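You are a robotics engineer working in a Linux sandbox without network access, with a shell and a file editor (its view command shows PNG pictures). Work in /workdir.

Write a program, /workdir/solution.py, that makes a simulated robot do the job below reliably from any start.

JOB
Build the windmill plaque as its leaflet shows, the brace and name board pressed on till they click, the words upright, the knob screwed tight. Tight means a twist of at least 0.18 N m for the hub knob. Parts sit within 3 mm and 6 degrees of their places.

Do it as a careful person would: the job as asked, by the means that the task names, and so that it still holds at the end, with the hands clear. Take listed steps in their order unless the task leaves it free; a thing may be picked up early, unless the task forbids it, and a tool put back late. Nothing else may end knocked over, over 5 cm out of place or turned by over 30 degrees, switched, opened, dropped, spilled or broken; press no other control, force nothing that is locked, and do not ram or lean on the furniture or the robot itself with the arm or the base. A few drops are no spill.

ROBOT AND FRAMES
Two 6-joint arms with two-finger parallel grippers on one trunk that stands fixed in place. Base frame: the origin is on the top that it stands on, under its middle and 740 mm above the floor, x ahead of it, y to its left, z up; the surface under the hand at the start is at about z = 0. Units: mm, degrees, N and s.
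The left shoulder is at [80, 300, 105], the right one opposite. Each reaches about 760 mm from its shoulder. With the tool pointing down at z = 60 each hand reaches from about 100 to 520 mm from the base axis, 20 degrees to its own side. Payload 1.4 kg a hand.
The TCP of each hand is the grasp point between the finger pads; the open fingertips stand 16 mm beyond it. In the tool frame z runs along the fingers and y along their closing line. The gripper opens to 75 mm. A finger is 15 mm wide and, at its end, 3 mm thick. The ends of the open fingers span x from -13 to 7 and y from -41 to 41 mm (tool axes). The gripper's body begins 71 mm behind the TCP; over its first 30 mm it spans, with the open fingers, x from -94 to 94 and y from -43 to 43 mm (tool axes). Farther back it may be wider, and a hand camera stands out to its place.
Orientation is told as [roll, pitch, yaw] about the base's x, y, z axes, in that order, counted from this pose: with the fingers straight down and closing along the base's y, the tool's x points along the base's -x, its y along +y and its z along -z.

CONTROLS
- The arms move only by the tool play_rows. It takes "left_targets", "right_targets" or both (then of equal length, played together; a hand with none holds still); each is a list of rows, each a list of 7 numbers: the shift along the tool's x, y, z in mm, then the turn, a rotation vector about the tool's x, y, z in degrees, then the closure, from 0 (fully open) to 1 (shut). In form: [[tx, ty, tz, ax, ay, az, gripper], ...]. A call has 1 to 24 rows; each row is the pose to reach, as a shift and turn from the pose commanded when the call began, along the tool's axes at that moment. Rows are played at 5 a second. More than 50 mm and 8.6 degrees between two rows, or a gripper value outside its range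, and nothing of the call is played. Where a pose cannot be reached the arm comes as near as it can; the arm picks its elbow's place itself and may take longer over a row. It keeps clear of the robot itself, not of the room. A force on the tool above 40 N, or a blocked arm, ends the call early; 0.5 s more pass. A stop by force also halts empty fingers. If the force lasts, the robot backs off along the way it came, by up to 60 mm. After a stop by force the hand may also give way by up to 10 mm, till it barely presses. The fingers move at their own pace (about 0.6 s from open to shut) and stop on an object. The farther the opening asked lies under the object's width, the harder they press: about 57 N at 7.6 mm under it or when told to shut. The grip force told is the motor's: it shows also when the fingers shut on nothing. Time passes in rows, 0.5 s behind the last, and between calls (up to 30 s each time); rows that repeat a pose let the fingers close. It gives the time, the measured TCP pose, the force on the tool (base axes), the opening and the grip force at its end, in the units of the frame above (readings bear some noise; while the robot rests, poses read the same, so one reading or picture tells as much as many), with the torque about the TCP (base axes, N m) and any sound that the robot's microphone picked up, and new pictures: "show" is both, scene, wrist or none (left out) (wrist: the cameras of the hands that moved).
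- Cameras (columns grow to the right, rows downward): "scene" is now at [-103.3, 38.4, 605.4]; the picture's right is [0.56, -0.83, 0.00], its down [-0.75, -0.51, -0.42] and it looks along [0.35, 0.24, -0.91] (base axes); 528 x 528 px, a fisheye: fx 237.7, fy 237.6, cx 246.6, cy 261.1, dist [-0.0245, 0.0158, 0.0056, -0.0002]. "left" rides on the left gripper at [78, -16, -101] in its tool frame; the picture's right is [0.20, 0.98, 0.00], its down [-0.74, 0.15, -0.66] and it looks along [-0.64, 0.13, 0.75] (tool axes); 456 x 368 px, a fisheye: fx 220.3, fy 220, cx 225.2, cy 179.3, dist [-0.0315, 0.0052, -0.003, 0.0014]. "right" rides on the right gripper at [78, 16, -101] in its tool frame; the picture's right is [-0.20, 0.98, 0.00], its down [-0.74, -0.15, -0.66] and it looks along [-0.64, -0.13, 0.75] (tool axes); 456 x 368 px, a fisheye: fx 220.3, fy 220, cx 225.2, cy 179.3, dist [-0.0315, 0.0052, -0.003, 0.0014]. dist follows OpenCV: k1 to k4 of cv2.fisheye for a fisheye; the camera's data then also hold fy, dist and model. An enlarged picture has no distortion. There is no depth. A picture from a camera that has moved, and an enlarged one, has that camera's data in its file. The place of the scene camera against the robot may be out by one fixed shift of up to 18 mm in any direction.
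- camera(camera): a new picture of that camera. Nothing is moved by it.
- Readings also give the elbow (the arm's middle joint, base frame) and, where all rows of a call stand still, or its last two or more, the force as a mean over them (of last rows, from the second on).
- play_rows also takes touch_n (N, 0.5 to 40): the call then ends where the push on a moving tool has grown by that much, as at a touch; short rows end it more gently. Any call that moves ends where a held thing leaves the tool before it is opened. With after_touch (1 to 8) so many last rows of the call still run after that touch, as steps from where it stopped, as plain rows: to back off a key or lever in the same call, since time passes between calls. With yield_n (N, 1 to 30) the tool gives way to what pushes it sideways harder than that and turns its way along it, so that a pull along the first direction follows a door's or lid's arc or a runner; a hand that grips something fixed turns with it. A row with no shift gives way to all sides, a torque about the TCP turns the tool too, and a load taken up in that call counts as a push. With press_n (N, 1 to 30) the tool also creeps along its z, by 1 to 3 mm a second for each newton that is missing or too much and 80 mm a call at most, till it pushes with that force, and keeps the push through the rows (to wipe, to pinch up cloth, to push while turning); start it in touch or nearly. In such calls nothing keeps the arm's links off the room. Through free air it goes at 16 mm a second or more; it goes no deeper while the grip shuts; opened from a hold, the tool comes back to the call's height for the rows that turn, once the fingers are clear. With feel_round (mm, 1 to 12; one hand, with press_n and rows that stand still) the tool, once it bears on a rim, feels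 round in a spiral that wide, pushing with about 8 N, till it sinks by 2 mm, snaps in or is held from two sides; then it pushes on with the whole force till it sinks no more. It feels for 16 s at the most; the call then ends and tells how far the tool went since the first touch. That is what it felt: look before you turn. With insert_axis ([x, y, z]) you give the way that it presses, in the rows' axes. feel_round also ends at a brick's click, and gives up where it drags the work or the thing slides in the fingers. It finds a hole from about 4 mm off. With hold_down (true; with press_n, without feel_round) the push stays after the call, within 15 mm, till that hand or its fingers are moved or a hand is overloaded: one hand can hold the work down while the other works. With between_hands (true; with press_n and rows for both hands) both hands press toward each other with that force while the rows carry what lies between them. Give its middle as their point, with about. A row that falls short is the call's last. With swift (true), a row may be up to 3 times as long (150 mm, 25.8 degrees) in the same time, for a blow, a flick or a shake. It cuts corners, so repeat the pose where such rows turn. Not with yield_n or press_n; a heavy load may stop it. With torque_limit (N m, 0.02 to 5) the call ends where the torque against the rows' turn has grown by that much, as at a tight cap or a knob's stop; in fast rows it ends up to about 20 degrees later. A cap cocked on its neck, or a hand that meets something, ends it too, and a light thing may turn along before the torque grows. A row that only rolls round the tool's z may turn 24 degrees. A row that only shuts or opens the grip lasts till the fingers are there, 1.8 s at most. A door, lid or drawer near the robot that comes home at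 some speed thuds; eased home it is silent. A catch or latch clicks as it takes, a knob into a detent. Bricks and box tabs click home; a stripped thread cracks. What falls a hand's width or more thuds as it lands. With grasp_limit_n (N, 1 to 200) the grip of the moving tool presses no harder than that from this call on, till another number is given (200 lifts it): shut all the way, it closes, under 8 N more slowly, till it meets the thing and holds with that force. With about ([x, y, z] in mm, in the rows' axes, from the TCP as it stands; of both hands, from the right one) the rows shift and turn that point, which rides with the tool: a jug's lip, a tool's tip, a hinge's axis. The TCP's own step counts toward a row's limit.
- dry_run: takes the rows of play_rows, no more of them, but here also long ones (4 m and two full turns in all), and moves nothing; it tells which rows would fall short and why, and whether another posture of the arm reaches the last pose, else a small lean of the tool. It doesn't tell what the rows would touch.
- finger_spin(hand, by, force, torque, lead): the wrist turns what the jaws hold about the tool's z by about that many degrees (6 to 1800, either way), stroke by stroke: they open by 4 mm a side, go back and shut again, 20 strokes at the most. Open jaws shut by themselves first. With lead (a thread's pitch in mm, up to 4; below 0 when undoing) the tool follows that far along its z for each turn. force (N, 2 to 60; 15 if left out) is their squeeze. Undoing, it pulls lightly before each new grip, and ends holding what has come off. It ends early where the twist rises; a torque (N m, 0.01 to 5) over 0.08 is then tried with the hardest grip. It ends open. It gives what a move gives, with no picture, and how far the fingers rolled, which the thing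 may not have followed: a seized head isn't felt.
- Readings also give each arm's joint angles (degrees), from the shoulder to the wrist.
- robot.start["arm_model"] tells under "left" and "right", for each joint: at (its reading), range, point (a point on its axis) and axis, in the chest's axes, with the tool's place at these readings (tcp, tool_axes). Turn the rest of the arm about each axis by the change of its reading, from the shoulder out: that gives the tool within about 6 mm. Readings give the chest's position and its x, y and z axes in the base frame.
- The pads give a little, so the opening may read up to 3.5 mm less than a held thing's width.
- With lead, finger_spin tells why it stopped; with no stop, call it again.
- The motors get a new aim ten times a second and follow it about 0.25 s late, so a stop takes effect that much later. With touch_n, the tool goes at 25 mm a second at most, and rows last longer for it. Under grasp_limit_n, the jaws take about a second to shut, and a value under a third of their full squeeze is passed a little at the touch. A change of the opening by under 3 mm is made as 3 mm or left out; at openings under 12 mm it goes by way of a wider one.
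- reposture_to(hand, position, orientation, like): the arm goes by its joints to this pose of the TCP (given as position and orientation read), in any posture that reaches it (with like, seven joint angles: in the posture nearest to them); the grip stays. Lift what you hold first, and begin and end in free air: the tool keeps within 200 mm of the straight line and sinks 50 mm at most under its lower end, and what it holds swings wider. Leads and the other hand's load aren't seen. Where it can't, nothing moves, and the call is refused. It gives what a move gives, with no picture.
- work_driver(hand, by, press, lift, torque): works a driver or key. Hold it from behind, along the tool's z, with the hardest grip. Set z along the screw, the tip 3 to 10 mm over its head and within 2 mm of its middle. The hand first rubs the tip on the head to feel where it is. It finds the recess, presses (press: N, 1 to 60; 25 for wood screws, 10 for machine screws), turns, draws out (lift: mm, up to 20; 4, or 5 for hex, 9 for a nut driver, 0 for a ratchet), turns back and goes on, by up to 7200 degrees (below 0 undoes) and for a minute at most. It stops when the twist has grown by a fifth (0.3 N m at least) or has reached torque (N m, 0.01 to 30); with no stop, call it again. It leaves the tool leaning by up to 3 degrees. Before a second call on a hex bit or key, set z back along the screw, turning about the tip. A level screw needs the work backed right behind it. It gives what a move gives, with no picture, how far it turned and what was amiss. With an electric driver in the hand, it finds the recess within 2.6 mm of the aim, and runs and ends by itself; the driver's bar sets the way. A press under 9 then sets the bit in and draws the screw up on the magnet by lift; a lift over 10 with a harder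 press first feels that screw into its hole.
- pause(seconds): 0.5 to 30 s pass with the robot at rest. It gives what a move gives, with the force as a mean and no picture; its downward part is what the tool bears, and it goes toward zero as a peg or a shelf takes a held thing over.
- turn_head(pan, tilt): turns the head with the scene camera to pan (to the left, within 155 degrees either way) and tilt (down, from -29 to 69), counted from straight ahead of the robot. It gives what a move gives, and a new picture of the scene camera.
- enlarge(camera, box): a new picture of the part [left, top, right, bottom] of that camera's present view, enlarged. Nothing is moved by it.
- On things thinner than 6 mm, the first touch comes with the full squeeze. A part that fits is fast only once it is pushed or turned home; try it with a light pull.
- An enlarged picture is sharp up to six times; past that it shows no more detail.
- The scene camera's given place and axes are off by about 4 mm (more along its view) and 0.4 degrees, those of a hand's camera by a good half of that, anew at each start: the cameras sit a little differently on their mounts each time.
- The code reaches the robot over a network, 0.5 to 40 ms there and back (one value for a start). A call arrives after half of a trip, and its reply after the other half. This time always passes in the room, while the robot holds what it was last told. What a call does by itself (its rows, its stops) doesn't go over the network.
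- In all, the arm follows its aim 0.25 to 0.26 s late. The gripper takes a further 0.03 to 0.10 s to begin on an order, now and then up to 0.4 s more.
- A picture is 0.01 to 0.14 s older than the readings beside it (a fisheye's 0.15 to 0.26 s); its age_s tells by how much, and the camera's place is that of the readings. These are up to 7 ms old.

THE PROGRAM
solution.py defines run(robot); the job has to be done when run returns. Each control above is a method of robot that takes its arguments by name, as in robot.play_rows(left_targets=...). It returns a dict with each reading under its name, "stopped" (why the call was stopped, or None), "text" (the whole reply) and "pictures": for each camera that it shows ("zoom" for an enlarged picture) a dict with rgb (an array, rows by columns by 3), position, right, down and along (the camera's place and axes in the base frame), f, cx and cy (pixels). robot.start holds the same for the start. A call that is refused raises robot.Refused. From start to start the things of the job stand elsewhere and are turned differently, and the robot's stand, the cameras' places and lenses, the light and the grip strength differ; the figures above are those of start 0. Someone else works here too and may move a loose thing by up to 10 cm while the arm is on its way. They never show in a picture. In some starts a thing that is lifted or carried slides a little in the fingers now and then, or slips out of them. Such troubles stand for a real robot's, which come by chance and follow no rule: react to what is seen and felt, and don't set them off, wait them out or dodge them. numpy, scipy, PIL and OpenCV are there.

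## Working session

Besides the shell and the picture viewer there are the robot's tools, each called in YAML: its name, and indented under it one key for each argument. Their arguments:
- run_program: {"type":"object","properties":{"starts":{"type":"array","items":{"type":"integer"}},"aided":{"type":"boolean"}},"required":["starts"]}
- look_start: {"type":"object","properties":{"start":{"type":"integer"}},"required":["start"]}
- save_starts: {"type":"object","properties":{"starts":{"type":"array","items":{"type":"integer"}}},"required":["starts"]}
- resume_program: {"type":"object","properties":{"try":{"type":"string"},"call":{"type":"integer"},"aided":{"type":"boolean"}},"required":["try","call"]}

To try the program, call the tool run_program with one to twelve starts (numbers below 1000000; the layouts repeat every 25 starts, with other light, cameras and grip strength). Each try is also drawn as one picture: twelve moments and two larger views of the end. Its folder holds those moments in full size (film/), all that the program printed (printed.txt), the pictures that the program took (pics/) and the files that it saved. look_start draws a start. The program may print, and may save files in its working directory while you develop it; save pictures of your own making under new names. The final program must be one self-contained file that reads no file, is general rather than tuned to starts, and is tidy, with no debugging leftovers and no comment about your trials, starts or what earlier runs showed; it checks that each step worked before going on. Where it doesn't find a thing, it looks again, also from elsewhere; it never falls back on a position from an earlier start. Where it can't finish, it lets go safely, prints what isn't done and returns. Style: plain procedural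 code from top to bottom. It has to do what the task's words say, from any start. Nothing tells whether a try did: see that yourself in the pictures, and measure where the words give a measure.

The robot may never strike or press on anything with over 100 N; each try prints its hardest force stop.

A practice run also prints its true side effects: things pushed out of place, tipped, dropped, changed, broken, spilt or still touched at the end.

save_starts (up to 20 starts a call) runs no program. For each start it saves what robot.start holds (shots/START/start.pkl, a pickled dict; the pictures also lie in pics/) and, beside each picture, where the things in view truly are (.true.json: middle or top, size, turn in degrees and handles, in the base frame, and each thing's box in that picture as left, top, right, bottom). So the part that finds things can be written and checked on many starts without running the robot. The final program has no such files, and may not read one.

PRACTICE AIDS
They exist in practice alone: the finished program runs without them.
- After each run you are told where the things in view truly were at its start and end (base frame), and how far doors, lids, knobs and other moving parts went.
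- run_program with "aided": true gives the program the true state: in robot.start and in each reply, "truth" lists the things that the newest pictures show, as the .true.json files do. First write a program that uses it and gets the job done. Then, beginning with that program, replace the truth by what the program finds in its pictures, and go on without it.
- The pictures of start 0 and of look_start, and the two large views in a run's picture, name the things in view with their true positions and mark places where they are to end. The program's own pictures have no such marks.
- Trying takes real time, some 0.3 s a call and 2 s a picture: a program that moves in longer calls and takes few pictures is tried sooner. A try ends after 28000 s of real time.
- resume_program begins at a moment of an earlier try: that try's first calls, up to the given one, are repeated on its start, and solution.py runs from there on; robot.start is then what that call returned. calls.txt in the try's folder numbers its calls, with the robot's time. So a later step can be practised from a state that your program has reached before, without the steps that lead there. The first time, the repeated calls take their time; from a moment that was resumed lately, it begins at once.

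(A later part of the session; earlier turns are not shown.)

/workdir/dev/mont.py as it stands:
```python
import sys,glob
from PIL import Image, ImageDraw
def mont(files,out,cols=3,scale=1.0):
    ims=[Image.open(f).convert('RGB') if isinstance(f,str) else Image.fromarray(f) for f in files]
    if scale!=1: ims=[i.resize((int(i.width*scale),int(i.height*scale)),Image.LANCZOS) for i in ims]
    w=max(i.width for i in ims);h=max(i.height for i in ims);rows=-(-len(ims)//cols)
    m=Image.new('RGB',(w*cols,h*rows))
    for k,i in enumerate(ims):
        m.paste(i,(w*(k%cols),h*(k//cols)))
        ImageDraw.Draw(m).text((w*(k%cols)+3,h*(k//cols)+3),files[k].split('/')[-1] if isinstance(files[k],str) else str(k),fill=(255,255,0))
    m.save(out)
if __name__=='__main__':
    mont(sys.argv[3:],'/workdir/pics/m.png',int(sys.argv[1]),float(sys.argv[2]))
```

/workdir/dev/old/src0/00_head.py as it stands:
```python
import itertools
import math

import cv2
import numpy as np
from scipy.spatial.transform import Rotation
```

```bash
cd /workdir && ls -la dev dev/src && wc -l dev/src/*.py && cat dev/build.py dev/env.py dev/t3.py
```

```text
dev:
total 87240
drwxr-xr-x 5 agent agent     4096 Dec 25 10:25 .
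drwxr-xr-x 7 agent agent     4096 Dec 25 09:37 ..
drwxr-xr-x 2 agent agent     4096 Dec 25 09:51 __pycache__
-rw-r--r-- 1 agent agent     8090 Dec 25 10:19 ba.py
-rw-r--r-- 1 agent agent      593 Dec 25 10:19 build.py
-rw-r--r-- 1 agent agent     1870 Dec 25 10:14 c1.py
-rw-r--r-- 1 agent agent     2583 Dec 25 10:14 c2.py
-rw-r--r-- 1 agent agent    47203 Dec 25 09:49 cal.pkl
-rw-r--r-- 1 agent agent    95165 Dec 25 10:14 cols.pkl
-rw-r--r-- 1 agent agent     1789 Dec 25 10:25 env.py
-rw-r--r-- 1 agent agent      819 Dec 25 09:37 k1.py
-rw-r--r-- 1 agent agent      980 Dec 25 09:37 kin0.py
-rw-r--r-- 1 agent agent     2478 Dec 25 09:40 lib0.py
-rw-r--r-- 1 agent agent      966 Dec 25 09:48 m1.py
-rw-r--r-- 1 agent agent     1407 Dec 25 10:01 m10.py
-rw-r--r-- 1 agent agent     1410 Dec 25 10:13 m11.py
-rw-r--r-- 1 agent agent     1651 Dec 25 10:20 m12.py
-rw-r--r-- 1 agent agent     1110 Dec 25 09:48 m2.py
-rw-r--r-- 1 agent agent      997 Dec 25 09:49 m3.py
-rw-r--r-- 1 agent agent     1664 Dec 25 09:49 m4.py
-rw-r--r-- 1 agent agent     1195 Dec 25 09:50 m5.py
-rw-r--r-- 1 agent agent     1326 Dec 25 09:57 m6.py
-rw-r--r-- 1 agent agent     1146 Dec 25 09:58 m7.py
-rw-r--r-- 1 agent agent     2817 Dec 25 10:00 m8.py
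-rw-r--r-- 1 agent agent      977 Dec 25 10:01 m9.py
-rw-r--r-- 1 agent agent      750 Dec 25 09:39 mont.py
-rw-r--r-- 1 agent agent      668 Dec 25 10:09 o1.py
drwxr-xr-x 3 agent agent     4096 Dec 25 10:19 old
-rw-r--r-- 1 agent agent     2717 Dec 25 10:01 parts.py
-rw-r--r-- 1 agent agent      511 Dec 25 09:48 plaque.pkl
drwxr-xr-x 2 agent agent     4096 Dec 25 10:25 src
-rw-r--r-- 1 agent agent 89050415 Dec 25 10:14 survey.pkl
-rw-r--r-- 1 agent agent      387 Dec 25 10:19 t1.py
-rw-r--r-- 1 agent agent     1305 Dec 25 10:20 t2.py
-rw-r--r-- 1 agent agent     2977 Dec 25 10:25 t3.py

dev/src:
total 80
drwxr-xr-x 2 agent agent 4096 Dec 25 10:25 .
drwxr-xr-x 5 agent agent 4096 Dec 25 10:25 ..
-rw-r--r-- 1 agent agent  698 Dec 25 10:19 00_head.py
-rw-r--r-- 1 agent agent 1531 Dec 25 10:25 05_dbg.py
-rw-r--r-- 1 agent agent 1700 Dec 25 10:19 10_pose.py
-rw-r--r-- 1 agent agent 4977 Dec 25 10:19 20_solids.py
-rw-r--r-- 1 agent agent 4586 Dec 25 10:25 25_kit.py
-rw-r--r-- 1 agent agent 7657 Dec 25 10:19 30_cam.py
-rw-r--r-- 1 agent agent 7815 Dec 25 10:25 35_fit.py
-rw-r--r-- 1 agent agent 6624 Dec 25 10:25 40_arm.py
-rw-r--r-- 1 agent agent 6964 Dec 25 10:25 50_look.py
-rw-r--r-- 1 agent agent 8511 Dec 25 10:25 55_find.py
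   21 dev/src/00_head.py
   40 dev/src/05_dbg.py
   66 dev/src/10_pose.py
  107 dev/src/20_solids.py
   96 dev/src/25_kit.py
  148 dev/src/30_cam.py
  146 dev/src/35_fit.py
  148 dev/src/40_arm.py
  152 dev/src/50_look.py
  163 dev/src/55_find.py
 1087 total
import glob,sys,re
def source(dbg=True):
    out=''
    for f in sorted(glob.glob('/workdir/dev/src/*.py')):
        if 'dbg' in f and not dbg: continue
        t=open(f).read()
        if not dbg: t=''.join(l for l in t.splitlines(True) if not l.rstrip().endswith('# dbg'))
        out+=t
    return out.rstrip()+'\n'
if __name__=='__main__':
    final='final' in sys.argv
    t=source(not final)
    for a in sys.argv[1:]:
        if a.endswith('.py'): t+='\n\n'+open(a).read()
    compile(t,'solution.py','exec');open('/workdir/solution.py','w').write(t);print(len(t.splitlines()),'lines')
import sys,pickle,time,glob,os,copy
sys.path.insert(0,'/workdir/dev')
import build
open('/tmp/devsol.py','w').write(build.source())
exec(compile(build.source(),'/tmp/devsol.py','exec'))
from mont import mont
np.set_printoptions(suppress=True,precision=2,linewidth=170)
def overlay(pic,items,up=1,blockers=(),gam=1):
    im=cv2.resize(np.clip(255*(pic['rgb']/255)**gam,0,255).astype(np.uint8),None,fx=up,fy=up,interpolation=cv2.INTER_CUBIC)
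    for it in items:
        body,pose=(it['body'],it['pose']) if isinstance(it,dict) else it[:2]
        o=outline(pic,body,pose,blockers,spacing=3/up)
        for u,v in (o['pixels']+.5)*up-.5: im[min(int(round(v)),im.shape[0]-1),min(int(round(u)),im.shape[1]-1)]=(255,255,0) if not(isinstance(it,dict) and it.get('rides')) else (0,255,255)
    return im
def paintpic(pic):
    p=pic['paints'];im=np.zeros(pic['rgb'].shape)+[200,160,90]
    for k,c in dict(green=[0,140,0],red=[255,0,0],black=[0,0,0],white=[255,255,255]).items(): im+=p[k][...,None]*(np.array(c)-[200,160,90])
    return np.clip(im,0,255).astype(np.uint8)
def repic(p,gains=None):
    q={k:p[k] for k in('focal','centre','dist','pose')};q['rgb']=p['rgb'].astype(np.float32);q['paints']=paints(q['rgb'],np.ones(3) if gains is None else gains);return q
def unpacked(x,gains=None):
    if isinstance(x,str) and x.startswith('BODY:'): return BODY[x[5:]]
    if isinstance(x,dict):
        if 'png' in x:
            q={k:v for k,v in x.items() if k!='png'};q['rgb']=cv2.imdecode(x['png'],1).astype(np.float32);q['paints']=paints(q['rgb'],np.array(x.get('gains',np.ones(3))));return q
        return {k:unpacked(v) for k,v in x.items()}
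    return type(x)(unpacked(v) for v in x) if isinstance(x,(list,tuple)) else x
def kept(f):
    a,t=pickle.load(open(f,'rb'));return unpacked(a),t
from env import *
import ba
DBG['say']='-v' in sys.argv
D=pickle.load(open('survey.pkl','rb'))
NAMES={'tower leg':'leg','tower brace':'brace','red name board':'name board','slotted wheel':'wheel','red windmill sail':'red sail','silver windmill sail':'silver sail','white hub cover':'cover','hub knob':'knob'}
for run in [r for r in D if any(r.endswith('start'+a) for a in sys.argv[1:]) or 'all' in sys.argv]:
    S=D[run]['shots'];t0=time.time()
    cell=dict(arms={},gains={k:np.ones(3) for k in('left','right','scene')},mounted=[],loose=[],reading=S[0]['read'])
    for h in HANDS:
        s=[q for q in S if q['hand']==h][0]
        cell['arms'][h]={'hand':h,'error':np.zeros(17),'spread':np.diag(ERROR_SIZES**2),'mount':inv(told_tool(s['read'],h))@s['told'],'mount spread':spread(2.5,2.5,2.5,.25,.25,.25),'looked from':np.eye(4),'load':None}
    s=S[0];pics=[{**repic(p,cell['gains']['scene']),'pose':s['told']} for p in s['pics']]
    shot=dict(pics=[pics[0],pics[2]],pose=s['told'],blockers=robot_blockers(cell,HANDS),spread=spread(10,10,10,.4,.4,.4))
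    find_mat(cell,shot);find_plaque(cell,shot)
    W=s['mat']@inv(cell['mat']['pose'])
    print(run,'frame',gap(cell['mat']['pose'],s['mat'])[[0,1,5]],'plaque',gap(W@cell['plaque']['pose'],s['plaque'])[[0,1,5]],'leaf',(inv(cell['mat']['pose'])@cell['leaflet']['pose'])[:2,3],'%.2f'%cell['leaflet']['match'],'t %.1f'%(time.time()-t0))
    for p in pics[1:4]: notice(cell,shot,{**p,'pose':shot['pose']})
    n0=len(cell['loose'])
    for s in S[1:]:
        cell['reading']=s['read'];h=s['hand']
        snap=lambda cell,h:repic(s['pics'][0],cell['gains'][h])
        shot=wrist_shot(cell,h);p0=shot['pose']
        if cell['arms'][h]['mount spread'][0,0]>1 : find_fingers(cell,shot)
        try: place_camera(cell,shot)
        except Trouble as e: print('TROUBLE',e);continue
        notice(cell,shot,shot['pics'][0])
        if '-c' in sys.argv: print('  ',h,gap(p0,shot['pose']),gap(W@shot['pose'],s['pose']),len(cell['loose']))
    tr={}
    for s in S:
        for t in s['truth']:
            if t['name'] in NAMES: tr[(NAMES[t['name']],round(t['centre'][0]/8),round(t['centre'][1]/8))]=t
    used=set();worst=[0,0,0]
    for (k,_,_),t in tr.items():
        c=[(np.linalg.norm((W@p['pose']@shift(z=t['size'][2]/2))[:2,3]-t['centre'][:2]),i) for i,p in enumerate(cell['loose']) if p['kind']==k]
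        d,i=min(c) if c else (999,-1)
        if d>15: print('   missed',k,t['centre'],t['tilt']);continue
        used.add(i);p=cell['loose'][i];dy=(heading(W@p['pose'])-t['yaw']+PERIOD[k]/2)%PERIOD[k]-PERIOD[k]/2
        if d>4 or abs(dy)>4 or abs(lean(p['pose'])-t['tilt'])>5: print('   off',k,t['centre'],'%.1f %.1f tilt %.0f/%.0f'%(d,dy,lean(p['pose']),t['tilt']))
    for i,p in enumerate(cell['loose']):
        if i not in used: print('   false',p['kind'],(W@p['pose'])[:3,3],'%.2f %.2f %.2f'%(p['match'],p['fill'],p['shown']))
    print('   scene found',n0,'all',len(cell['loose']),'t %.1f'%(time.time()-t0))
```

```bash
cd /workdir/dev/src && cat 00_head.py 05_dbg.py 10_pose.py 20_solids.py 25_kit.py
```

```text
"""Builds the windmill plaque: legs, brace, name board, wheel, red sails, silver sails, cover, knob.

The arms' readings are off by centimetres, so the mat and the plaque serve as landmarks: in every picture the
outlines of solid models are fitted to the edges seen, which places the camera, the parts and what the hand holds.
Lengths are in mm and angles in degrees.
"""
import itertools
import math

import cv2
import numpy as np
from scipy.linalg import block_diag
from scipy.ndimage import gaussian_filter1d, maximum_filter1d
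from scipy.spatial.transform import Rotation
from scipy.special import expit


class Trouble(Exception):
    """A step that did not work and has to be tried anew."""


import pickle, copy, os, time
DBG = {"n": 0, "calls": 0, "file": None, "on": os.path.basename(os.getcwd()) != "dev", "t": 0, "truth": {}}
np.set_printoptions(suppress=True, precision=2, linewidth=200)


def note(*a):
    text = " ".join("%.2f" % x if isinstance(x, float) else str(x) for x in a)
    if DBG["on"]:
        DBG["file"] = DBG["file"] or open("log.txt", "w")
        print("[%d]" % DBG["calls"], text, file=DBG["file"], flush=True)
    elif DBG.get("say"):
        print(text)


def packed(x):
    if isinstance(x, dict):
        if "paints" in x:
            return {**{k: v for k, v in x.items() if k not in ("paints", "rgb")}, "png": cv2.imencode(".png", x["rgb"].astype(np.uint8))[1]}
        if "planes" in x:
            for k, v in BODY.items():
                if v is x: return "BODY:" + k
        return {k: packed(v) for k, v in x.items() if k not in ("robot", "pictures")}
    return type(x)(packed(v) for v in x) if isinstance(x, (list, tuple)) else x


def keep(name, *args):
    if DBG["on"]:
        os.makedirs("keep", exist_ok=True)
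        DBG["n"] += 1
        pickle.dump((packed(args), DBG["truth"]), open("keep/%04d_%04d_%s.pkl" % (DBG["calls"], DBG["n"], name), "wb"))


def record(control, arguments, reply):
    DBG["calls"] += 1
    if "truth" in reply and reply.get("pictures"): DBG["truth"] = reply["truth"]
    if DBG["on"]:
        with open("replies.pkl", "ab") as f:
            pickle.dump((DBG["calls"], control, arguments, {k: v for k, v in reply.items() if k != "pictures"}), f)


# ---------------------------------------------------------------- poses (4 x 4 matrices)

UP = np.array([0.0, 0.0, 1.0])


def shift(x=0.0, y=0.0, z=0.0):
    pose = np.eye(4)
    pose[:3, 3] = x, y, z
    return pose


def turn(x=0.0, y=0.0, z=0.0):
    """The pose of a rotation vector."""
    pose = np.eye(4)
    pose[:3, :3] = cv2.Rodrigues(np.radians([x, y, z], dtype=float))[0]
    return pose


def inv(pose):
    out = np.eye(4)
    out[:3, :3] = pose[:3, :3].T
    out[:3, 3] = -pose[:3, :3].T @ pose[:3, 3]
    return out


def carry(pose, points):
    return np.asarray(points, float) @ pose[:3, :3].T + pose[:3, 3]


def nudged(pose, step):
    """The pose shifted by step[:3] and turned about its own origin by step[3:], in outer axes."""
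    out = pose.copy()
    out[:3, :3] = turn(*step[3:])[:3, :3] @ pose[:3, :3]
    out[:3, 3] += step[:3]
    return out


def gap(start, end):
    """The step that nudges start onto end."""
    spin = Rotation.from_matrix(end[:3, :3] @ start[:3, :3].T).as_rotvec(degrees=True)
    return np.r_[end[:3, 3] - start[:3, 3], spin]


def heading(pose):
    return math.degrees(math.atan2(pose[1, 0], pose[0, 0]))


def lean(pose):
    return math.degrees(math.acos(np.clip(pose[2, 2], -1.0, 1.0)))


def unit(vectors):
    return vectors / (np.linalg.norm(vectors, axis=-1, keepdims=True) + 1e-12)


def spread(*deviations):
    """The covariance of a nudge with these standard deviations."""
    return np.diag(np.square(deviations, dtype=float))


def turned_spread(pose, covariance):
    """A nudge's covariance, given in the pose's axes, in outer axes."""
    axes = block_diag(pose[:3, :3], pose[:3, :3])
    return axes @ covariance @ axes.T


# ---------------------------------------------------------------- solids

def rectangle(x0, x1, y0, y1):
    return np.array([[x0, y0], [x1, y0], [x1, y1], [x0, y1]], float)


def circle(radius, x=0.0, y=0.0, sides=32):
    angles = np.arange(sides) * 2 * np.pi / sides
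    return np.c_[x + radius * np.cos(angles), y + radius * np.sin(angles)]


def at_height(outline, z):
    return np.c_[outline, np.full(len(outline), float(z))]


def loft(rings, paint, pose=np.eye(4)):
    """A convex solid through rings of corners, listed from the bottom up and anticlockwise.

    Each of its edges holds its two ends and the normals of the two faces that meet there.
    """
    rings = carry(pose, np.array(rings))
    ahead = np.roll(rings, -1, axis=1)
    sides = unit(np.cross(ahead[1:] - rings[:-1], rings[1:] - ahead[:-1]))
    ends = unit(np.cross(rings, ahead).sum(axis=1))
    count = rings.shape[1]
    layers = np.concatenate([np.tile(-ends[0], (1, count, 1)), sides, np.tile(ends[-1], (1, count, 1))])
    edges = [np.stack([rings, ahead, layers[:-1], layers[1:]], axis=2),
             np.stack([rings[:-1], rings[1:], sides, np.roll(sides, 1, axis=1)], axis=2)]
    normals = np.vstack([sides.reshape(-1, 3), -ends[0], ends[-1]])
    anchors = np.vstack([rings[:-1].reshape(-1, 3), rings[0, 0], rings[-1, 0]])
    return {"edges": np.vstack([edge.reshape(-1, 4, 3) for edge in edges]), "paint": paint,
            "planes": np.c_[normals, (normals * anchors).sum(axis=1)], "corners": rings.reshape(-1, 3)}


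def prism(outline, z0, z1, paint, pose=np.eye(4)):
    return loft([at_height(outline, z0), at_height(outline, z1)], paint, pose)


def lathe(profile, paint, x=0.0, y=0.0, sides=32):
    return loft([at_height(circle(radius, x, y, sides), z) for radius, z in profile], paint)


def rod(start, end, radius):
    way = unit(np.subtract(end, start))
    pose = shift(*start)
    pose[:3, :3] = Rotation.align_vectors([way], [UP])[0].as_matrix()
    return prism(circle(radius, sides=8), -0.8 * radius, math.dist(start, end) + 0.8 * radius, "black", pose)


def drawn(outline, z, paint):
    """A line on a top face: it shows where that face does, and hides nothing."""
    points = at_height(outline, z)
    normals = np.tile(UP, (len(points) - 1, 1))
    return {"edges": np.stack([points[:-1], points[1:], normals, normals], axis=1), "paint": paint}


def pierced(outer, inner, z0, z1, paint, hole_paint):
    """The pieces of a prism with a hole: the edges of both walls, and the sectors that hide what lies behind."""
    wall = prism(inner, z0, z1, paint)["edges"][:2 * len(inner)]
    wall[:, 2:, :2] *= -1
    pieces = [{"edges": prism(outer, z0, z1, paint)["edges"], "paint": paint}, {"edges": wall, "paint": hole_paint}]
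    share = len(outer) // len(inner)
    for i in range(len(inner)):
        arc = np.roll(outer, -share * i, axis=0)[:share + 1]
        sector = prism(np.vstack([inner[i], arc, inner[(i + 1) % len(inner)]]), z0, z1, paint)
        pieces.append({**sector, "edges": sector["edges"][:0]})
    return pieces


def shape(pieces):
    edges = np.vstack([piece["edges"] for piece in pieces])
    fold = (edges[:, 2] * edges[:, 3]).sum(axis=1)
    solids = [piece for piece in pieces if "planes" in piece]
    most = max(len(solid["planes"]) for solid in solids)
    centres = np.array([solid["corners"].mean(axis=0) for solid in solids])
    return {"edges": edges,
            "paint": np.repeat([piece["paint"] for piece in pieces], [len(piece["edges"]) for piece in pieces]),
            "sharp": (fold < 0.5) | (fold > 0.99999),
            "planes": np.array([np.resize(solid["planes"], (most, 4)) for solid in solids]),
            "corners": [solid["corners"] for solid in solids],
            "centres": centres,
            "radii": np.array([np.linalg.norm(solid["corners"] - centre, axis=1).max()
                               for solid, centre in zip(solids, centres)])}


def hidden(body, pose, eye, points, margin=0.0):
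    """Which points the body, grown by the margin, hides from the eye."""
    back = inv(pose)
    eye, points = carry(back, eye), carry(back, points)
    ways, centres = points - eye, body["centres"] - eye
    lengths = (ways ** 2).sum(axis=1, keepdims=True)
    reach = ways @ centres.T
    share = np.clip(reach / lengths, 0.0, 1.0)
    miss = (centres ** 2).sum(axis=1) - share * (2 * reach - share * lengths)
    rows, solids = np.nonzero(miss < (body["radii"] + 2 * margin) ** 2)
    planes = body["planes"][solids]
    near = (body["planes"] @ np.r_[eye, -1.0] - margin)[solids]
    far = np.einsum("nkj,nj->nk", planes[..., :3], points[rows]) - planes[..., 3] - margin
    with np.errstate(divide="ignore", invalid="ignore"):
        crossing = near / (near - far)
    enter = np.where(near > 0, np.where(far > 0, 1.0, crossing), 0.0).max(axis=1)
    leave = np.where(far > 0, crossing, 1.0).min(axis=1)
    out = np.zeros(len(points), bool)
    out[rows[enter < leave]] = True
    return out


# ---------------------------------------------------------------- the kit

MAT_TOP = 9.0
MAT_HALF = np.array([170.0, 430.0])
PLAQUE_TOP = 25.0
UPPER_PEG, LOWER_PEG = np.array([-78.0, 34.0]), np.array([-126.0, 47.0])
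PEG_TOP = 20.0
HUB_X, HUB_TOP, SCREW_TOP = 40.0, 30.0, 70.0
BAR_HEIGHT = 12.0
LEG_HOLES = (-60.4, -10.67)
WHEEL_DISC = 5.0
SAIL_RADIUS = 60.0


def mat_body():
    pieces = [prism(rectangle(-MAT_HALF[0], MAT_HALF[0], -MAT_HALF[1], MAT_HALF[1]), -0.05, 0.0, "green")]
    pieces += [drawn([[x, -405], [x, 405]], 0.0, "grid") for x in range(-160, 161, 40)]
    pieces += [drawn([[-158, y], [158, y]], 0.0, "grid") for y in range(-390, 411, 40)]
    return shape(pieces)


def leaflet_body():
    return shape([prism(rectangle(0, 4, -212, 212), 0.0, 303.0, "white", turn(y=29.4))])


def fittings():
    """The pegs, the hub, its square post and its screw."""
    pieces = [lathe([(3, 0.1), (3, PEG_TOP - 1.3), (1.7, PEG_TOP)], "wood", x, side * y, 12)
              for x, y in (UPPER_PEG, LOWER_PEG) for side in (1, -1)]
    pieces.append(lathe([(20, 0.1), (20, HUB_TOP - 1), (19, HUB_TOP)], "black", HUB_X))
    pieces.append(loft([at_height(rectangle(HUB_X - half, HUB_X + half, -half, half), z)
                        for half, z in ((7, HUB_TOP + 0.1), (7, 43.8), (5, 45.8))], "wood"))
    pieces.append(lathe([(3, 45.9), (3, SCREW_TOP - 1.2), (1.8, SCREW_TOP)], "steel", HUB_X, sides=12))
    return pieces


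def plaque_body():
    """The origin is the middle of its face; x points from the pegs to the hub."""
    grooves = [drawn([[-148, y], [148, y]], 0.0, "groove") for y in (-57.72, 0.0, 57.72)]
    return shape([prism(rectangle(-150, 150, -115, 115), -14.0, 0.0, "white"), *grooves, *fittings()])


def bar_body(length, width, paint, holes=()):
    pieces = [prism(rectangle(-length / 2, length / 2, -width / 2, width / 2), 0.0, BAR_HEIGHT, paint)]
    return shape(pieces + [drawn(circle(3.6, x, sides=16)[np.r_[:16, 0]], BAR_HEIGHT, "hole") for x in holes])


def wheel_body():
    pieces = pierced(circle(82, sides=48), circle(74.6, sides=24), 0.0, WHEEL_DISC, "black", "black")
    square, eighth = circle(7.35 * math.sqrt(2), sides=4), turn(z=45)[:2, :2]
    pieces += pierced(circle(28) @ eighth.T, square @ eighth.T, 0.0, WHEEL_DISC, "black", "hole")
    pieces[-5]["edges"] = pieces[-5]["edges"][:4]
    pieces += pierced(circle(13.5) @ eighth.T, square @ eighth.T, WHEEL_DISC, 16.0, "black", "hole")
    pieces[-5]["edges"] = pieces[-5]["edges"][4:]
    arc = np.radians(np.linspace(11.8, 33.2, 4))
    wedge = np.vstack([[13.5, 5.6], 27.4 * np.c_[np.cos(arc), np.sin(arc)]])
    for angle in range(0, 360, 45):
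        pieces.append(prism(rectangle(26, 76, -2.95, 2.95), 0.15, WHEEL_DISC - 0.1, "black", turn(z=angle)))
        pieces.append(prism(wedge, WHEEL_DISC + 0.1, 15.5, "black", turn(z=angle)))
        x, y, _ = carry(turn(z=angle), [22, 0, 0])
        pieces.append(lathe([(2, WHEEL_DISC + 0.1), (2, 11.8), (0.4, 13.4)], "wood", x, y, 8))
    return shape(pieces)


def sail_body(paint):
    """The origin is under its middle; x points from the stem to the blade."""
    corner = np.radians(np.linspace(0, 109, 5))
    half = np.vstack([np.c_[40.8 + 4.2 * np.cos(corner), 22.3 + 4.2 * np.sin(corner)], [-1.2, 12.1]])
    blade = prism(np.vstack([half, half[::-1] * [1, -1]]), -1, 1, paint, shift(z=13) @ turn(x=11))
    return shape([prism(rectangle(-45, 31, -5, 5), 0.0, BAR_HEIGHT, paint), blade])


def cover_body():
    rim = circle(3.6, sides=16)[np.r_[:16, 0]]
    return shape([lathe([(28, 0), (28, 11)], "white", sides=48), drawn(rim, 11.0, "hole")])


def knob_body():
    foot = lathe([(11, 0), (9.8, 3.5)], "black")
    return shape([foot, lathe([(9.8, 3.5), (13, 9), (14, 16), (12.4, 22), (6.5, 28.3), (1.5, 30)], "black")])


# For each kind: its solid, its colour, and the turn after which its outline repeats.
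KINDS = {"mat": (mat_body(), "green", 180), "plaque": (plaque_body(), "white", 180),
         "leaflet": (leaflet_body(), "white", 360),
         "leg": (bar_body(150, 14, "black", LEG_HOLES), "black", 180),
         "brace": (bar_body(90, 14, "black"), "black", 180),
         "name board": (bar_body(130, 28, "red"), "red", 180),
         "wheel": (wheel_body(), "black", 45),
         "red sail": (sail_body("red"), "red", 360), "silver sail": (sail_body("white"), "white", 360),
         "cover": (cover_body(), "white", 1), "knob": (knob_body(), "black", 1)}
BODY, PAINT, PERIOD = ({kind: entry[i] for kind, entry in KINDS.items()} for i in range(3))
PARTS = list(KINDS)[3:]
FITTINGS = shape(fittings())
```

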